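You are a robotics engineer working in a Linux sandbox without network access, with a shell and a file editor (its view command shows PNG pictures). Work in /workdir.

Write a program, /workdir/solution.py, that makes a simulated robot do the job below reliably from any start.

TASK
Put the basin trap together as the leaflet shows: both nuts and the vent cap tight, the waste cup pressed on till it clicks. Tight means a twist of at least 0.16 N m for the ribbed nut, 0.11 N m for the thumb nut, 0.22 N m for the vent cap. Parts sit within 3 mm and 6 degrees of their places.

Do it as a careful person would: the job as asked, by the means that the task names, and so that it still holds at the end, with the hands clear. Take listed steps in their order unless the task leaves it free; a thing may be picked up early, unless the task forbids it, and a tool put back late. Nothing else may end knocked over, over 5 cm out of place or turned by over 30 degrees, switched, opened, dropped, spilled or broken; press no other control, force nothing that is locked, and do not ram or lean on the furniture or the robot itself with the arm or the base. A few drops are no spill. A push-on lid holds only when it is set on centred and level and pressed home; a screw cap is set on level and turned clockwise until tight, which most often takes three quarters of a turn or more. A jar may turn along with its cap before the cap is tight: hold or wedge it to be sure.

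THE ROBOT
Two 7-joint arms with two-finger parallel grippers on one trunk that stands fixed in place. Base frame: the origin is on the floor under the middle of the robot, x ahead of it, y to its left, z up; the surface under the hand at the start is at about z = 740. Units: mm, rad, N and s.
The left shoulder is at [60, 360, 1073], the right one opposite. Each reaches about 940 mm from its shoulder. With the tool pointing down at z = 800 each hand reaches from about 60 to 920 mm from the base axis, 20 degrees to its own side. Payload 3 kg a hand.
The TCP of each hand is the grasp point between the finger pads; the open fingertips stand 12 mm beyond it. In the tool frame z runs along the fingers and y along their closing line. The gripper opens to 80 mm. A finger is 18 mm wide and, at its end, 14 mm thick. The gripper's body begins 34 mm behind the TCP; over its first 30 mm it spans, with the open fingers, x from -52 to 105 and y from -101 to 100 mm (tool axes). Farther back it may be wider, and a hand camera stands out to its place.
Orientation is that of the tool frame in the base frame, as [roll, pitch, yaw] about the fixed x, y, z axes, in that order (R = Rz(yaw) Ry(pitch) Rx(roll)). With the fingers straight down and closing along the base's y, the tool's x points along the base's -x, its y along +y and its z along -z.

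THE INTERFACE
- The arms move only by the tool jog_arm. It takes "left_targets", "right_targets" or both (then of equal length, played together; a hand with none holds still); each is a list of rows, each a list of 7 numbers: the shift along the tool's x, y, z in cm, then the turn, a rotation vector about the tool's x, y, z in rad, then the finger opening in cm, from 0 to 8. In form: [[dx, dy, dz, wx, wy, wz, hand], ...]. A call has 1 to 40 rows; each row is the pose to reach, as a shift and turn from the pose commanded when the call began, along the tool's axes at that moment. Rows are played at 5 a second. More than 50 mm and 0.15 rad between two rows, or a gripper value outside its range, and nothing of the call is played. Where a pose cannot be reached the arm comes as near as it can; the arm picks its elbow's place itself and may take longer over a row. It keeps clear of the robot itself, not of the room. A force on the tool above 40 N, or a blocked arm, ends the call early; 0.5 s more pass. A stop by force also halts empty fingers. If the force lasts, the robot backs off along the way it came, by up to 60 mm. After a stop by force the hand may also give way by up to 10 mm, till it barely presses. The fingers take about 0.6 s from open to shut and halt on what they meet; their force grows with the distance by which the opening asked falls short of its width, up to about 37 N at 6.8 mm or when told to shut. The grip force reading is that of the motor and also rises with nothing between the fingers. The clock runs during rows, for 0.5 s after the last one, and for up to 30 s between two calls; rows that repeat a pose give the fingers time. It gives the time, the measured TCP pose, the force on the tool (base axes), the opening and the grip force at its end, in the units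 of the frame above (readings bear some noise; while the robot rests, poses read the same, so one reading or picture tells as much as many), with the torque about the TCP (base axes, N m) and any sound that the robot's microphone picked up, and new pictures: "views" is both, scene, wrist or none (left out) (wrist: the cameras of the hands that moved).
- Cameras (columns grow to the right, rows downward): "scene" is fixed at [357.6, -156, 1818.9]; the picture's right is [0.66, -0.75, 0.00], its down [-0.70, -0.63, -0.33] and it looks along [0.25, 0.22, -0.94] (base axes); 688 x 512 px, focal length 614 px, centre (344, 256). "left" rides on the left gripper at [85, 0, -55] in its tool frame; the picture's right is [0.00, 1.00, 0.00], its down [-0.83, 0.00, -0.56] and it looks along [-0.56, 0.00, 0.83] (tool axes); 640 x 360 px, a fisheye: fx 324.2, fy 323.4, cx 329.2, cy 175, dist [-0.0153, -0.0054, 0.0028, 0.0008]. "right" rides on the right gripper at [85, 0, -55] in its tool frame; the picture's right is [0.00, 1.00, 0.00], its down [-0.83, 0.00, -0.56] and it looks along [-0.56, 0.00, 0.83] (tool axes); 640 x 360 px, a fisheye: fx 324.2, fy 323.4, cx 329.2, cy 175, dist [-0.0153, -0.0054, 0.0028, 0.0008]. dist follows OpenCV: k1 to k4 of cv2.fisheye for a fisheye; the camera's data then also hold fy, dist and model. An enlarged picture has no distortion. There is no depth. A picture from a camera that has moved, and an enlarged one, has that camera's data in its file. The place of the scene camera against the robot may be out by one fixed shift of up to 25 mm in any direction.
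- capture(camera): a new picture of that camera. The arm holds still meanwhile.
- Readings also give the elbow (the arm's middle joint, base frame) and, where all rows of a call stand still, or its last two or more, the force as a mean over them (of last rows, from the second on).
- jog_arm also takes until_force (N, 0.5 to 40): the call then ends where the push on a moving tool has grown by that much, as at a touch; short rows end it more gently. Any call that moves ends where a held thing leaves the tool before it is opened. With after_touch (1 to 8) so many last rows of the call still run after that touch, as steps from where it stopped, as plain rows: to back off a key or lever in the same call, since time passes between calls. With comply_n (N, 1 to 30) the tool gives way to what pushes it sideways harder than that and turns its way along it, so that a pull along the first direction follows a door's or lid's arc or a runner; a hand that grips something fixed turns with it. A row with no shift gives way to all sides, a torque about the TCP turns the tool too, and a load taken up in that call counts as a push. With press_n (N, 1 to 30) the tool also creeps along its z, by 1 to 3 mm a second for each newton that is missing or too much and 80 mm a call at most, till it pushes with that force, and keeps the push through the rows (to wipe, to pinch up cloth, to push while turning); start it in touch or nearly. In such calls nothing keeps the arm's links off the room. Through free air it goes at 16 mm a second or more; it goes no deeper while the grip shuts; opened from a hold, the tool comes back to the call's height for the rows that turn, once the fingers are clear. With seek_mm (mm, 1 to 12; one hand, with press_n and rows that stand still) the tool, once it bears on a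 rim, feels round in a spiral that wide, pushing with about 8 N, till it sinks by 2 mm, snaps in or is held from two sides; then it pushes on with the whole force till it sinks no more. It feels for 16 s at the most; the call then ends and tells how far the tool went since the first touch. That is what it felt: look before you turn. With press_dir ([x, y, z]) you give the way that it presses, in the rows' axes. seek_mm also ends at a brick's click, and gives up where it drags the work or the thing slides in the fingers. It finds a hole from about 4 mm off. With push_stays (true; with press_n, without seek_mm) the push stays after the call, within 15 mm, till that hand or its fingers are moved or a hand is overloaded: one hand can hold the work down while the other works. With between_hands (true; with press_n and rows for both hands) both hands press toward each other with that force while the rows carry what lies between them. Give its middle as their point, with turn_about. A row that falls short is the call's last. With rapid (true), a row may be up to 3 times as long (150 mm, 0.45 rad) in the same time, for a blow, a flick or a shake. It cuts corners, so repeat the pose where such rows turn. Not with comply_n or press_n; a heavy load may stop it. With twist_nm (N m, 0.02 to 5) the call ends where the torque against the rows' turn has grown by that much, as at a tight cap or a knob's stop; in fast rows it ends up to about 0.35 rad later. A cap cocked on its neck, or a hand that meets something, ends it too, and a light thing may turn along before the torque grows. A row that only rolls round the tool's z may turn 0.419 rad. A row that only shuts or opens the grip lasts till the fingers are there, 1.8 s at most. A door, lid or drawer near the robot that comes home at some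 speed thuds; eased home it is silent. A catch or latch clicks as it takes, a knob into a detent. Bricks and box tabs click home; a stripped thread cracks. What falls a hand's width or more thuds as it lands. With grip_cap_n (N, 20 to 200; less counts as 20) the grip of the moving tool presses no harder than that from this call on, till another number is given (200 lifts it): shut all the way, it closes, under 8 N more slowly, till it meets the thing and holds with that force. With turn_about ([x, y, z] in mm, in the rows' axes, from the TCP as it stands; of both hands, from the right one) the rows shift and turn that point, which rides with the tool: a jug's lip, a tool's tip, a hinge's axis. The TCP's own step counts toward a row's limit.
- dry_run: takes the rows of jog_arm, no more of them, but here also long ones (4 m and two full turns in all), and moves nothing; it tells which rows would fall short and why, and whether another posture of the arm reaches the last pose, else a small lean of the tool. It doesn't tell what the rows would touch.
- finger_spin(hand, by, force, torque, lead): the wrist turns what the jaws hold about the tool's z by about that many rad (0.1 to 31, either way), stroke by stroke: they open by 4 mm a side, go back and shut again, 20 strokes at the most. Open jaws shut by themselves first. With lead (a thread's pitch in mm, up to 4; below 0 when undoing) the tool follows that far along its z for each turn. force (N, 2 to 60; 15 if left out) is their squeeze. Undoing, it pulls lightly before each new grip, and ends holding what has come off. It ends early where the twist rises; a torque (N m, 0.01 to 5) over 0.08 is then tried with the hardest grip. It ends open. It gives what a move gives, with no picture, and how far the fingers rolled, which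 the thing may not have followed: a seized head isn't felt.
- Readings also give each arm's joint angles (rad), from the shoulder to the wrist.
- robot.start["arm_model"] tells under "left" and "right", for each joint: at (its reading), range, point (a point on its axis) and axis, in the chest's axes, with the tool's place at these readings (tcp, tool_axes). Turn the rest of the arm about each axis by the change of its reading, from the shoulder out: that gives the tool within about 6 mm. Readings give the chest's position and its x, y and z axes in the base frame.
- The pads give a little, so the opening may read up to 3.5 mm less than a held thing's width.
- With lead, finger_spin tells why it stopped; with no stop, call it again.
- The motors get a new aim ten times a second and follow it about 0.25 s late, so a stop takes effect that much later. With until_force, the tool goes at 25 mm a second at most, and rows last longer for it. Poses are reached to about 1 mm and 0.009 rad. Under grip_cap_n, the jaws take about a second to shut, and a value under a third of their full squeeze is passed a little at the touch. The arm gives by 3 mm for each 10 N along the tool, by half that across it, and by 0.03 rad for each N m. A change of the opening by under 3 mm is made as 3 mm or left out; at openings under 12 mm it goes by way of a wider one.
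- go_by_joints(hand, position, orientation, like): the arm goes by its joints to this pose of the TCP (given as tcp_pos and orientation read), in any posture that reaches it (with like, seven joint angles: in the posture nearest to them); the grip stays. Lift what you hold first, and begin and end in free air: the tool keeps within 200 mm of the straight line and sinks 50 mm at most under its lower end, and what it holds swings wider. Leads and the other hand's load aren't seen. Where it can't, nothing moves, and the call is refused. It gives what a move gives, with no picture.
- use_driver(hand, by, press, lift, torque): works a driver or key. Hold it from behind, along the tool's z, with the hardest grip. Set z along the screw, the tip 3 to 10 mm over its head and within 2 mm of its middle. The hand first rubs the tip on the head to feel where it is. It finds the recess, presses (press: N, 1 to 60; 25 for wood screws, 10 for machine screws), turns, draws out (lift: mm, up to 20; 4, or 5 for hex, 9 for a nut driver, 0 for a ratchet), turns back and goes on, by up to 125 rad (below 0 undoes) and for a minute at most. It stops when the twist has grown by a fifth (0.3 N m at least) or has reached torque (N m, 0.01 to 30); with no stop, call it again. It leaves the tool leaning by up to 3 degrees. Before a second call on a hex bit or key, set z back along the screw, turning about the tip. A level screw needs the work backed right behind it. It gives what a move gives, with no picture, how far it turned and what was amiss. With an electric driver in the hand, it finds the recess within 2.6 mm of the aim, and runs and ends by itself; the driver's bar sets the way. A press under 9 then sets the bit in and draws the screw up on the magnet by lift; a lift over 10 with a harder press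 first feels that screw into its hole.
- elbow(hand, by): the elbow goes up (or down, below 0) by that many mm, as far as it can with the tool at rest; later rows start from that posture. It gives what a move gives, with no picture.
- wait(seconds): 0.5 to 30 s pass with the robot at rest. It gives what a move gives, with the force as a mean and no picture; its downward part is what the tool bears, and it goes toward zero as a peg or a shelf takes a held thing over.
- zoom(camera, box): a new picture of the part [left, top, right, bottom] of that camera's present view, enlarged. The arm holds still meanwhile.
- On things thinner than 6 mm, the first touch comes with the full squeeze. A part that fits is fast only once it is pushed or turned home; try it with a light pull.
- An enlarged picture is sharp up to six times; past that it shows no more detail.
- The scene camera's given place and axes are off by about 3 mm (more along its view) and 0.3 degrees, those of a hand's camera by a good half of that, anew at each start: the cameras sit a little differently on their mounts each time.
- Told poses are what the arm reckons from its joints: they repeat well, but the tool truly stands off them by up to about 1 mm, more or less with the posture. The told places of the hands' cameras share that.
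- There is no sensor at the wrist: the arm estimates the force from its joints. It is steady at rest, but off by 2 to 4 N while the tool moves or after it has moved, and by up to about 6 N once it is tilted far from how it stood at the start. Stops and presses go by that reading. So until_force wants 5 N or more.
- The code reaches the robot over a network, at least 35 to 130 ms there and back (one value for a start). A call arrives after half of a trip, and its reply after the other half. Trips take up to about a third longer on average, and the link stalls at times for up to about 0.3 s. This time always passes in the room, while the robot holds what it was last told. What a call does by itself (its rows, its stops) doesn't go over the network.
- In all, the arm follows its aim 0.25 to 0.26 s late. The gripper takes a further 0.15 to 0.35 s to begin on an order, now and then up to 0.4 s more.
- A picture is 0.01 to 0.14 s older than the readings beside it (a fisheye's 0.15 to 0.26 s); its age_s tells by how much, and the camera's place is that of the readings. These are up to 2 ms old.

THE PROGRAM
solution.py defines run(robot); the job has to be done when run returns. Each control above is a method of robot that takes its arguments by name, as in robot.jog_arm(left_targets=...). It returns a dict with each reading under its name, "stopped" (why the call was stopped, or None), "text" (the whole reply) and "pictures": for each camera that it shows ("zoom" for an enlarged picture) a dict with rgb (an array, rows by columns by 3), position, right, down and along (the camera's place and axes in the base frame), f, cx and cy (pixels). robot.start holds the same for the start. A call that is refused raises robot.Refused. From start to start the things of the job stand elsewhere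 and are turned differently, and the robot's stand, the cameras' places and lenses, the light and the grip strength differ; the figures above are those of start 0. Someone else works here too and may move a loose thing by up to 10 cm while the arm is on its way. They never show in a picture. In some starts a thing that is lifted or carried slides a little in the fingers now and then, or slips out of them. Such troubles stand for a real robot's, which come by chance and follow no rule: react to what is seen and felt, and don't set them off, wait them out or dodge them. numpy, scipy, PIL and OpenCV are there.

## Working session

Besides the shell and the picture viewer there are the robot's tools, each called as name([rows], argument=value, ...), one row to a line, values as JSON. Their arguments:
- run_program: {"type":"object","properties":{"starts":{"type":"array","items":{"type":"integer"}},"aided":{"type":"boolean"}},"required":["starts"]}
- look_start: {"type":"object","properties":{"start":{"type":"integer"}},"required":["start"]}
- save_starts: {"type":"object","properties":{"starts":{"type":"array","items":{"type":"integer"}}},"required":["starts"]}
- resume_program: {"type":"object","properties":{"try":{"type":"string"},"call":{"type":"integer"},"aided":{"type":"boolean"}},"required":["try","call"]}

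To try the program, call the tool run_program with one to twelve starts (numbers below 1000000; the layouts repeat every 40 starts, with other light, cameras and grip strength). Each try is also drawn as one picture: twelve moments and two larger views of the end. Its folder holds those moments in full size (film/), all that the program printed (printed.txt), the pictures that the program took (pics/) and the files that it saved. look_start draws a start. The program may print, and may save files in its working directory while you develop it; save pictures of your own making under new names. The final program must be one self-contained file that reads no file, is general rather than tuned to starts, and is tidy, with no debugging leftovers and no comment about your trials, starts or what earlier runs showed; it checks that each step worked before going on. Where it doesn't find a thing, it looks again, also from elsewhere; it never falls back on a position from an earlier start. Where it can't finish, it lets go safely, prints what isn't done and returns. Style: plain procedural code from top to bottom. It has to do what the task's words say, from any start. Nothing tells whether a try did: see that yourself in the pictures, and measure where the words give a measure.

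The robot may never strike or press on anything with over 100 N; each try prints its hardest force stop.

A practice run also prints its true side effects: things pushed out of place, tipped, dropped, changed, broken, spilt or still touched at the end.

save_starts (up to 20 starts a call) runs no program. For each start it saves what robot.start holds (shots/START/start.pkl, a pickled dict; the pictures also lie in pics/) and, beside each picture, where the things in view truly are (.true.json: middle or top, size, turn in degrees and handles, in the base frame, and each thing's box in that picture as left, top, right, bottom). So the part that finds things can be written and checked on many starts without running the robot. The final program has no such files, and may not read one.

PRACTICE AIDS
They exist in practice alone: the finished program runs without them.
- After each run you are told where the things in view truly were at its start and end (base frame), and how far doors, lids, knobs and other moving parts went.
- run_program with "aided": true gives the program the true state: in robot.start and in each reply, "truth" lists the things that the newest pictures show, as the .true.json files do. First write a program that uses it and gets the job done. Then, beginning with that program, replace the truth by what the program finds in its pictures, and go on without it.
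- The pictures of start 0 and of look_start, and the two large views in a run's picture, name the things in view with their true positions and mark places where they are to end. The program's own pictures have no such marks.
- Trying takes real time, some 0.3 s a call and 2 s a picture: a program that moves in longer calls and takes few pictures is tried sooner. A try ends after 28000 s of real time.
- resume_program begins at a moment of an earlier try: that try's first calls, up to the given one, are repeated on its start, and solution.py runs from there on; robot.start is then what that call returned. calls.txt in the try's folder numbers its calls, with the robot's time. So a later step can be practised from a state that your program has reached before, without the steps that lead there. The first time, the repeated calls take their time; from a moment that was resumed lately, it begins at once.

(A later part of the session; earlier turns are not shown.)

```bash
cd /workdir; ls; ls src dev; wc -l src/*
```

```text
__pycache__
data
dev
pics
runs
shots
solution.py
src
start0
dev:
base0.py
cal.py
calls.py
dbg.py
dd.py
dig.py
ed.py
exp.py
lint.py
log.py
mk.sh
rs.sh
sheet.py
t_bias.py
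t_col.py
t_fall.py
t_fit.py
t_grip.py
t_hold.py
t_hold2.py
t_l3.py
t_mc.py
t_ortho.py
t_parts.py
t_sur.py
util.py
x_drop.py

src:
10_shapes.py
20_fit.py
30_motion.py
40_survey.py
50_reach.py
60_look.py
65_search.py
70_take.py
80_mount.py
  197 src/10_shapes.py
  150 src/20_fit.py
  178 src/30_motion.py
  225 src/40_survey.py
  208 src/50_reach.py
  120 src/60_look.py
   90 src/65_search.py
  330 src/70_take.py
  260 src/80_mount.py
 1758 total
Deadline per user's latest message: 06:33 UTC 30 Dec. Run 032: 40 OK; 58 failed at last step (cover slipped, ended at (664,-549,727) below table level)
Cover landing on edge can SINK into the table slab (centre z 724-738, creeps 1 mm/s) - seen twice (025, 032_58). Thumb on layout 18 rolls only ~1 rad/stroke -> needs >4 finger_spin calls.
dev/x_drop.py = drop-recovery harness (new API): dev/rs.sh TRY CALL < dev/x_drop.py, edit PLAN at top.
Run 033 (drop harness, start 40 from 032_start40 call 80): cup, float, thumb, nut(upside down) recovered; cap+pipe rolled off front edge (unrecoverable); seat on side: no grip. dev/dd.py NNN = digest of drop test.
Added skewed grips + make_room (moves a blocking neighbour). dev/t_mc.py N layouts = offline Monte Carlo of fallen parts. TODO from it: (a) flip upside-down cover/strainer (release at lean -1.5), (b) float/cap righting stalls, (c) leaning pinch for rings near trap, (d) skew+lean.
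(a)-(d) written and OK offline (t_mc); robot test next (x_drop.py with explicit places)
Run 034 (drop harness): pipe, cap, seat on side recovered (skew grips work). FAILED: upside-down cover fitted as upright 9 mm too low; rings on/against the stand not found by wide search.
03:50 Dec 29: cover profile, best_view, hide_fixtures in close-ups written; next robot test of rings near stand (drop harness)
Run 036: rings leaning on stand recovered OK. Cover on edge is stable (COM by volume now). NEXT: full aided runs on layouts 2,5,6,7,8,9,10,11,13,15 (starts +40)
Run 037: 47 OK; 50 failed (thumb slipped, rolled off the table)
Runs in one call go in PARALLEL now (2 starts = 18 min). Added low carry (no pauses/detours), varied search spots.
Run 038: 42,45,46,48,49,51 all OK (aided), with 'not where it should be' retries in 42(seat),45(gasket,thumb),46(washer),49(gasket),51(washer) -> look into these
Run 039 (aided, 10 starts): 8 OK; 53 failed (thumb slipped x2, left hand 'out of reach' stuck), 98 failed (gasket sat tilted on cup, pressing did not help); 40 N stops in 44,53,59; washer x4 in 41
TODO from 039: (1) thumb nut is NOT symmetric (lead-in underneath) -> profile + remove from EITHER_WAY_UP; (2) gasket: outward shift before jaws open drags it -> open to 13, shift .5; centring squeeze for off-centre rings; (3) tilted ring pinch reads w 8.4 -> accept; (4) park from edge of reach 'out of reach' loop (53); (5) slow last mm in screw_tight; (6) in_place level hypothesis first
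```

```bash
cd /workdir; cat src/10_shapes.py src/20_fit.py
```

```text
"""Puts the basin trap together as the leaflet shows. Units: mm, rad, N."""
from collections import namedtuple

import cv2
import numpy as np
from scipy.optimize import least_squares, linear_sum_assignment
from scipy.spatial.transform import Rotation

UP = np.array([0.0, 0.0, 1.0])
TABLE = 740.0


# ---------------------------------------------------------------- the parts

def ring_profile(inner, outer, height, inner_bevel, outer_bevel):
    a, b = inner_bevel, outer_bevel
    return [(inner + a, 0), (outer - b, 0), (outer, b), (outer, height - b), (outer - b, height),
            (inner + a, height), (inner, height - a), (inner, a)]


# Every part is round. Its half section is a list of (radius, height over its foot).
# The two necks of the trap body count their heights from their rims.
PROFILE = {
    'pipe': [(13.35, 0), (15, 0), (15.95, 1), (15.95, 56.1), (16, 56.1), (16, 62), (15.95, 62), (15.95, 84), (15, 85), (13.35, 85)],
    'washer': ring_profile(16.5, 20.65, 8, 1.0, 0.8),
    'nut': [(22.7, 0), (25.9, 0), (25.9, 23.8), (24.7, 25), (16.75, 25), (16.75, 22.5), (21.4, 22.5), (21.4, 1.3)],
    'ring': ring_profile(18.55, 23.4, 5, 1.3, 1.3),
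    'seat': [(0, 0), (10.8, 0), (12, 1.2), (12, 14.3), (15.95, 14.3), (15.95, 22), (14.95, 23), (9.65, 23), (8.45, 21.8),
             (8.45, 3), (0, 3)],
    'float': [(0, 0), (7.1, 0), (8, 0.9), (8, 15), (7.1, 15.9), (6, 15.9), (6, 31.8), (5.15, 32.7), (0, 32.7)],
    'cap': [(19.65, 0), (22.75, 0), (22.75, 39.5), (21.5, 40.8), (0, 40.8), (0, 38), (18.4, 38), (18.4, 1.25)],
    'cup': [(16.5, 0), (20.4, 0), (20.4, 35.8), (28.3, 35.8), (28.3, 39.2), (20.4, 39.2), (20.4, 43.3), (19.4, 44.3),
            (17.35, 44.3), (17.35, 26), (4.5, 26), (4.5, 42.7), (3, 42.7), (3, 66.5), (2, 67.5), (0, 67.5), (0, 22),
            (16.5, 22)],
    'gasket': ring_profile(20.9, 28.3, 6, 1.0, 0.4),
    'strainer': [(3.6, 0), (28.3, 0), (28.3, 2), (27.3, 3), (8, 3), (8, 11), (3.6, 11)],
    'thumb': ring_profile(3.35, 12.35, 12.4, 0.35, 1.0),
    'cover': [(15, 0), (16.4, 0), (17.15, 0.8), (17.15, 11.6), (26.9, 11.6), (26.9, 16.25), (18, 18.8), (9, 20.4), (0, 21),
              (0, 11.6), (13.5, 11.6), (13.5, 1.5)],
    'inlet': [(16.4, -40), (20.85, -40), (20.85, -1), (19.85, 0), (17.9, 0), (16.4, -1.5)],
    'vent': [(12.5, -45), (20.85, -45), (20.85, -22), (23.35, -22), (23.35, -18), (17.95, -18), (17.95, -1.2),
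             (16.75, 0), (13.7, 0), (12.5, -1.2)],
}
RADIUS = {name: max(r for r, z in section) for name, section in PROFILE.items()}
BORE = {name: min(r for r, z in section) for name, section in PROFILE.items()}
HEIGHT = {name: max(z for r, z in section) for name, section in PROFILE.items()}
RINGS = ('washer', 'ring', 'gasket')
EITHER_WAY_UP = (*RINGS, 'thumb')
TITLE = {'pipe': 'inlet pipe', 'washer': 'blue washer', 'nut': 'ribbed nut', 'ring': 'red ring', 'seat': 'valve seat',
         'float': 'valve float', 'cap': 'vent cap', 'cup': 'waste cup', 'gasket': 'black gasket', 'strainer': 'strainer',
         'thumb': 'thumb nut', 'cover': 'drain cover', 'inlet': 'inlet neck', 'vent': 'vent neck'}

# The leaflet's steps in their order. Each gives the part's neck and what it is aimed at, then three heights of its
# foot over the neck's rim: where it is clear of everything, where the hand brings it, and where it ends.
Step = namedtuple('Step', 'neck guide clear set_on home')
STEPS = {
    'pipe': Step('inlet', 'inlet', 0, -30.5, -30.5),
    'washer': Step('inlet', 'pipe', 54.5, 52.5, 0),
    'nut': Step('inlet', 'pipe', 54.5, -4.5, -13.5),
    'ring': Step('vent', 'vent', 0, -1.2, -18),
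    'seat': Step('vent', 'vent', 0, -14.3, -14.3),
    'float': Step('vent', 'seat', 8.7, -11.5, -11),
    'cap': Step('vent', 'seat', 22.5, -2.4, -12),
    'cup': Step('inlet', 'pipe', 54.5, 36.4, 35.1),
    'gasket': Step('inlet', 'cup', 102.6, 78, 74.3),
    'strainer': Step('inlet', 'cup', 102.6, 80.4, 80.4),
    'thumb': Step('inlet', 'cup', 102.6, 96.4, 91.5),
    'cover': Step('inlet', 'thumb', 104, 92, 92),
}
# The height of the fingertips over a part's foot and the opening that the jaws then read. Rings are held by their wall.
GRIP = {'pipe': (62, 31.2), 'washer': (1.6, 5), 'nut': (17, 50.7), 'ring': (1.4, 5.5), 'seat': (15.5, 31.2),
        'float': (22, 10.6), 'cap': (22, 45.5), 'cup': (28, 55.6), 'gasket': (1.4, 7.8), 'strainer': (4, 14.8),
        'thumb': (2.2, 23.6), 'cover': (5, 52.4)}
# A part that has fallen over is gripped where it is widest, so far over its foot.
WAIST = {'pipe': 60, 'nut': 15, 'seat': 18, 'float': 14, 'cap': 22, 'cup': 37.5, 'strainer': 3, 'thumb': 9, 'cover': 13.5}
# The twist to which the threads are turned (N m), well over what counts as tight, and their pitch.
THREADS = {'nut': (0.3, 3), 'cap': (0.36, 3), 'thumb': (0.2, 1)}
# A ring is tipped by so much as it goes on, so that its far side hooks over first.
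HOOK = {'washer': 0.11, 'ring': 0.11, 'gasket': 0.0}
FINGERTIP = 12.3
PALM = 34.0


def steps_before(name):
    return list(STEPS)[:list(STEPS).index(name)]


# ---------------------------------------------------------------- geometry

def unit(v):
    return v / np.maximum(np.linalg.norm(v, axis=-1, keepdims=True), 1e-9)


def turn(vector):
    return Rotation.from_rotvec(vector).as_matrix()


def angle_between(a, b):
    return float(np.arccos(np.clip(a @ b, -1, 1)))


def swing(a, b):
    """The shortest turn that takes the direction a to b."""
    normal = np.cross(a, b)
    if np.linalg.norm(normal) < 1e-6:
        normal = np.cross(a, [0.6, 0.8, 0.0])
    return turn(unit(normal) * angle_between(a, b))


def circle(radius, height, count):
    a = (np.arange(count) + 0.5) * 2 * np.pi / count
    return np.c_[radius * np.cos(a), radius * np.sin(a), np.full(count, float(height))]


def hull_points(name, foot, axis, above=-99):
    """Points on the rims of a part that stands with its foot and axis as given."""
    local = np.vstack([circle(r, max(z, above), 20) for r, z in PROFILE[name]])
    return foot + local @ swing(UP, axis).T


def skin(name):
    """Circles on a part's surface, about a millimetre apart."""
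    section = np.array(PROFILE[name], float)
    return np.array([circle(*(a + (b - a) * s), 20) for a, b in zip(section, np.roll(section, -1, 0))
                     for s in np.arange(0, 1, 1 / np.ceil(np.linalg.norm(b - a)))])


SKIN = {name: skin(name) for name in PROFILE}


def resting_tilts(name):
    """For each degree of tilt, the tilt (rad) at which a part comes to rest when it is let go so on the table."""
    rims, tilts = SKIN[name][:, 0], np.radians(np.arange(181))
    radii = np.hypot(rims[:, 0], rims[:, 1])
    moments = cv2.moments(np.float32(PROFILE[name]))
    middle = moments['m11'] / moments['m10']
    height = (np.outer(np.sin(tilts), radii) + np.outer(np.cos(tilts), middle - rims[:, 2])).max(1)
    lower = np.array([max(k - 3, 0) + height[max(k - 3, 0):k + 4].argmin() for k in range(181)])
    for _ in range(7):
        lower = lower[lower]
    return tilts[lower]


RESTS = {name: resting_tilts(name) for name in STEPS}


def tilt_of(axis):
    return angle_between(axis, UP)


def upright(axis):
    return tilt_of(axis) < 0.15


def on_its_side(axis):
    return np.hypot(*axis[:2]) > 0.15


def level(axis):
    return abs(axis[2]) > np.cos(0.04)


def leaning(tilt, towards):
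    """The axis of a part that is tilted so far in this direction."""
    return np.array([np.sin(tilt) * np.cos(towards), np.sin(tilt) * np.sin(towards), np.cos(tilt)])


def middle_of(name, foot, axis):
    return foot + axis * HEIGHT[name] / 2


def laid(name, place, axis):
    """The foot of a part with this axis that lies on the level of a place, with its middle over it."""
    foot = place - axis * HEIGHT[name] / 2
    return foot + UP * (place[2] - hull_points(name, foot, axis)[:, 2].min())


def project(picture, points):
    """The pixels at which a picture shows points of the base frame."""
    d = (points - picture['position']) @ np.array([picture['right'], picture['down'], picture['along']]).T
    x, y, z = d[..., 0], d[..., 1], d[..., 2]
    if picture.get('model') == 'fisheye':
        r = np.maximum(np.hypot(x, y), 1e-6)
        t = np.arctan2(r, z)
        scale = t * np.polyval([*picture['dist'][::-1], 1], t * t) / r
    else:
        scale = 1 / np.maximum(z, 1e-3)
    return np.stack([picture['cx'] - 0.5 + picture['f'] * x * scale,
                     picture['cy'] - 0.5 + picture.get('fy', picture['f']) * y * scale], -1)


def paint_hull(mask, picture, points):
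    if ((points - picture['position']) @ picture['along']).min() > 1 or picture.get('model') == 'fisheye':
        pixels = np.clip(project(picture, points), -5000, 5000).round().astype(np.int32)
        cv2.fillConvexPoly(mask, cv2.convexHull(pixels), 1)


# ---------------------------------------------------------------- measuring a part by its edges

# A measured pose, the share of the part's outline that lies on edges of the picture, and how much more of all its
# edges is borne out than not.
Fit = namedtuple('Fit', 'foot axis share support')


def in_sight(points, eye, stack):
    """Which points are seen from eye past a stack of parts, each given by its name and the height of its foot."""
    section = np.zeros((3200, 320), np.uint8)
    for name, height in stack:
        cv2.fillPoly(section, [np.round((np.array(PROFILE[name]) + [0, height + 160]) * 10).astype(np.int32)], 1)
    section = cv2.erode(section, np.ones((3, 3), np.uint8))
    rays = points[:, None] + unit(eye - points)[:, None] * np.geomspace(0.3, 90, 160)[:, None]
    rows = np.clip((rays[..., 2] + 160.05) * 10, 0, 3199).astype(int)
    columns = np.clip((np.hypot(rays[..., 0], rays[..., 1]) + 0.05) * 10, 0, 319).astype(int)
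    return ~section[rows, columns].any(1)


def visible_edges(name, eye, above, stack):
    """Points, tangents and weights of the edges seen from eye, in the part's frame. Outlines weigh 1, creases less."""
    section = np.array(PROFILE[name], float)
    points, tangents, weights = [], [], []
    for i, (r, z) in enumerate(section):
        r_next, z_next = section[(i + 1) % len(section)]
        sides = unit(np.array([section[i] - section[i - 1], [r_next - r, z_next - z]]))
        if r > 1 and sides[0] @ sides[1] < 0.95:
            radial = circle(1, 0, int(24 + 2.5 * r))
            rim = radial * r + UP * z
            facing = [((radial * dz - UP * dr) * (eye - rim)).sum(1) > 0 for dr, dz in sides]
            convex = sides[0, 0] * sides[1, 1] > sides[0, 1] * sides[1, 0]
            keep = facing[0] | facing[1] if convex else facing[0] & facing[1]
            points.append(rim[keep])
            tangents.append(np.cross(UP, radial)[keep])
            weights.append(np.where(facing[0] ^ facing[1], 1.0, 0.4 if convex else 0.15)[keep])
        if r > 1 and r_next == r and z_next - z > 4 and np.hypot(*eye[:2]) > r + 1:
            heights = np.arange(z + 1, z_next - 0.5, 1.5)
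            for sign in (-1, 1):
                a = np.arctan2(eye[1], eye[0]) + sign * np.arccos(r / np.hypot(*eye[:2]))
                points.append([r * np.cos(a), r * np.sin(a), 0] + np.outer(heights, UP))
                tangents.append(np.tile(UP, (len(heights), 1)))
                weights.append(np.full(len(heights), 0.15 if name in ('nut', 'cap', 'thumb', 'inlet', 'vent') else 1.0))
    points, tangents, weights = np.vstack(points), np.vstack(tangents), np.concatenate(weights)
    keep = in_sight(points, eye, [(name, 0), *stack]) & (points[:, 2] >= above)
    return points[keep], tangents[keep], weights[keep]


def edge_maps(rgb):
    """The smoothed picture; for twelve directions, how clearly each pixel lies on an edge across it (0 to 1); the grain."""
    smooth = cv2.GaussianBlur(np.sqrt(rgb.astype(np.float32)) * 16, (0, 0), 1.1)
    gx, gy = cv2.Sobel(smooth, -1, 1, 0) / 8, cv2.Sobel(smooth, -1, 0, 1) / 8
    xx, xy, yy = (cv2.GaussianBlur(m.sum(2), (0, 0), 0.8) for m in (gx * gx, gx * gy, gy * gy))
    grain = float(np.median(np.sqrt(xx + yy)))
    across = [np.sqrt(np.abs(xx * c * c + 2 * xy * c * s + yy * s * s))
              for c, s in ((float(np.cos(a)), float(np.sin(a))) for a in np.arange(12) * np.pi / 12)]
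    clear = [np.maximum(across[k] - across[(k + 6) % 12] - 0.6 * grain, 0) for k in range(12)]
    return smooth, [m / (m + 1.0 + grain) for m in clear], grain


def spread_maps(maps, width):
    """The edge maps with their edges widened by so many pixels, and how many times smaller they are made."""
    shrink = max(1, int(width / 1.5))
    size = 2 * int(width * 0.6) + 1
    wide = [cv2.dilate(m, np.ones((size, size), np.uint8))[::shrink, ::shrink] for m in maps]
    return np.array([np.pad(cv2.GaussianBlur(m, (0, 0), 0.6 * width / shrink), 1) for m in wide]), shrink


def fit_part(picture, name, foot, axis=UP, sideways=6.0, depth=4.0, tilt=0.0, above=-12, stack=()):
    """Lays a part's edges over those of an enlarged picture, searching so far round the given pose."""
    if 'edges' not in picture:
        picture['edges'] = edge_maps(picture['rgb'])
    smooth, maps, grain = picture['edges']
    hidden = np.pad(picture['hidden'][3:-3, 3:-3], 3, constant_values=1)
    limit = np.array(hidden.shape[::-1]) - 1
    frame = swing(UP, axis)
    top = foot + axis * HEIGHT[name]
    sight = swing(UP, unit(top - picture['position']))
    px_per_mm = picture['f'] / ((top - picture['position']) @ picture['along'])
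    span = np.array([sideways, sideways, depth, tilt, tilt])
    lever = max(RADIUS[name], 0.5 * (HEIGHT[name] - max(above, 0)))
    per_mm = np.array([1, 1, np.linalg.norm(top - picture['position']) / lever, 1.5 / lever, 1.5 / lever])

    def poses(x):
        return top + x[:, :3] @ sight.T, frame @ turn(np.c_[x[:, 3:], np.zeros(len(x))])

    def pixels(x, points):
        tops, frames = poses(x)
        return project(picture, tops[:, None] + (points - UP * HEIGHT[name]) @ frames.transpose(0, 2, 1))

    def edges(x):
        tops, frames = poses(x[None])
        eye = (picture['position'] - tops[0]) @ frames[0] + UP * HEIGHT[name]
        points, tangents, weights = visible_edges(name, eye, above, stack)
        at = pixels(x[None], points)[0]
        normals = unit(pixels(x[None], points + 0.1 * tangents)[0] - at)[:, ::-1] * [1, -1]
        u, v = np.clip(at.round(), 0, limit).astype(int).T
        keep = hidden[v, u] == 0
        return points[keep], normals[keep], weights[keep]

    def scores(x, seen, spread):
        (points, normals, weights), (wide, shrink) = seen, spread
        bins = np.round(np.arctan2(normals[:, 1], normals[:, 0]) * 12 / np.pi).astype(int) % 12
        at = np.clip(pixels(x, points) / shrink + 1.5, 0, np.array(wide.shape[:0:-1]) - 1).astype(int)
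        return wide[bins, at[..., 1], at[..., 0]] @ weights / max(weights.sum(), 1)

    def snap(x, seen, reach):
        points, normals, weights = seen
        at = pixels(x[None], points)[0]
        steps = np.arange(-reach - 1.5, reach + 1.6, 0.5)
        line = (at[:, None] + normals[:, None] * steps[:, None]).astype(np.float32)
        along = normals[:, None, ::-1].astype(np.float32) * np.float32([1, -1])
        colours = sum(cv2.remap(smooth, line + k * along, None, cv2.INTER_LINEAR) for k in (-4, -2, 0, 2, 4)) / 5
        slope = np.linalg.norm(colours[:, 4:] - colours[:, :-4], axis=2) / 2
        before, here, after = slope[:, :-2], slope[:, 1:-1], slope[:, 2:]
        peaks = np.where((here >= before) & (here > after), here, 0)
        pick = np.arange(len(at)), (peaks * np.exp(-(steps[3:-3] / reach) ** 2)).argmax(1)
        shift = steps[3:-3][pick[1]] + 0.25 * (after - before)[pick] / np.maximum((2 * here - before - after)[pick], 1e-6)
        clear = np.clip(peaks[pick] / (0.5 + grain) - 0.7, 0, 1)
        return at + normals * np.where(clear > 0, shift, 0)[:, None], clear

    random = np.random.default_rng(0)
    cloud = random.uniform(-1, 1, (2500, 5)) * span * random.choice([0.3, 1, 1], (2500, 5))
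    best = np.zeros(5)
    for blur in (1.6, 0.8, 0.4, 0.2, 0.1):
        if blur > 0.4 and (span / per_mm).max() < 3 * blur:
            continue
        spread = spread_maps(maps, max(blur * px_per_mm, 1.0))
        for _ in range(3):
            seen = edges(best)
            if len(seen[0]) < 15:
                return Fit(foot, axis, 0.0, -99.0)
            leaders = cloud[np.argsort(-scores(cloud, seen, spread))[:30]]
            best = leaders[0]
            noise = random.normal(0, 1, (600, 5)) * np.minimum(blur * per_mm, span / 2) * random.choice([0.3, 0.7, 1.5], (600, 1))
            cloud = np.clip(np.vstack([leaders, np.tile(leaders, (20, 1)) + noise]), -1.2 * span, 1.2 * span)
    seen = points, normals, weights = edges(best)
    if len(points) < 15:
        return Fit(foot, axis, 0.0, -99.0)
    for reach in (2.5, 2.0, 1.5):
        found, clear = snap(best, seen, reach)

        def misses(y):
            return np.r_[((pixels((y * span)[None], points)[0] - found) * normals).sum(1) * np.sqrt(weights) * clear, y]

        best = least_squares(misses, best / np.maximum(span, 1e-9), loss='soft_l1', f_scale=0.5).x * span
    tops, frames = poses(best[None])
    axis, clear = frames[0][:, 2], snap(best, seen, 2.0)[1]
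    return Fit(tops[0] - axis * HEIGHT[name], axis, np.average(clear, weights=weights ** 3), weights @ (clear - 0.6))
```

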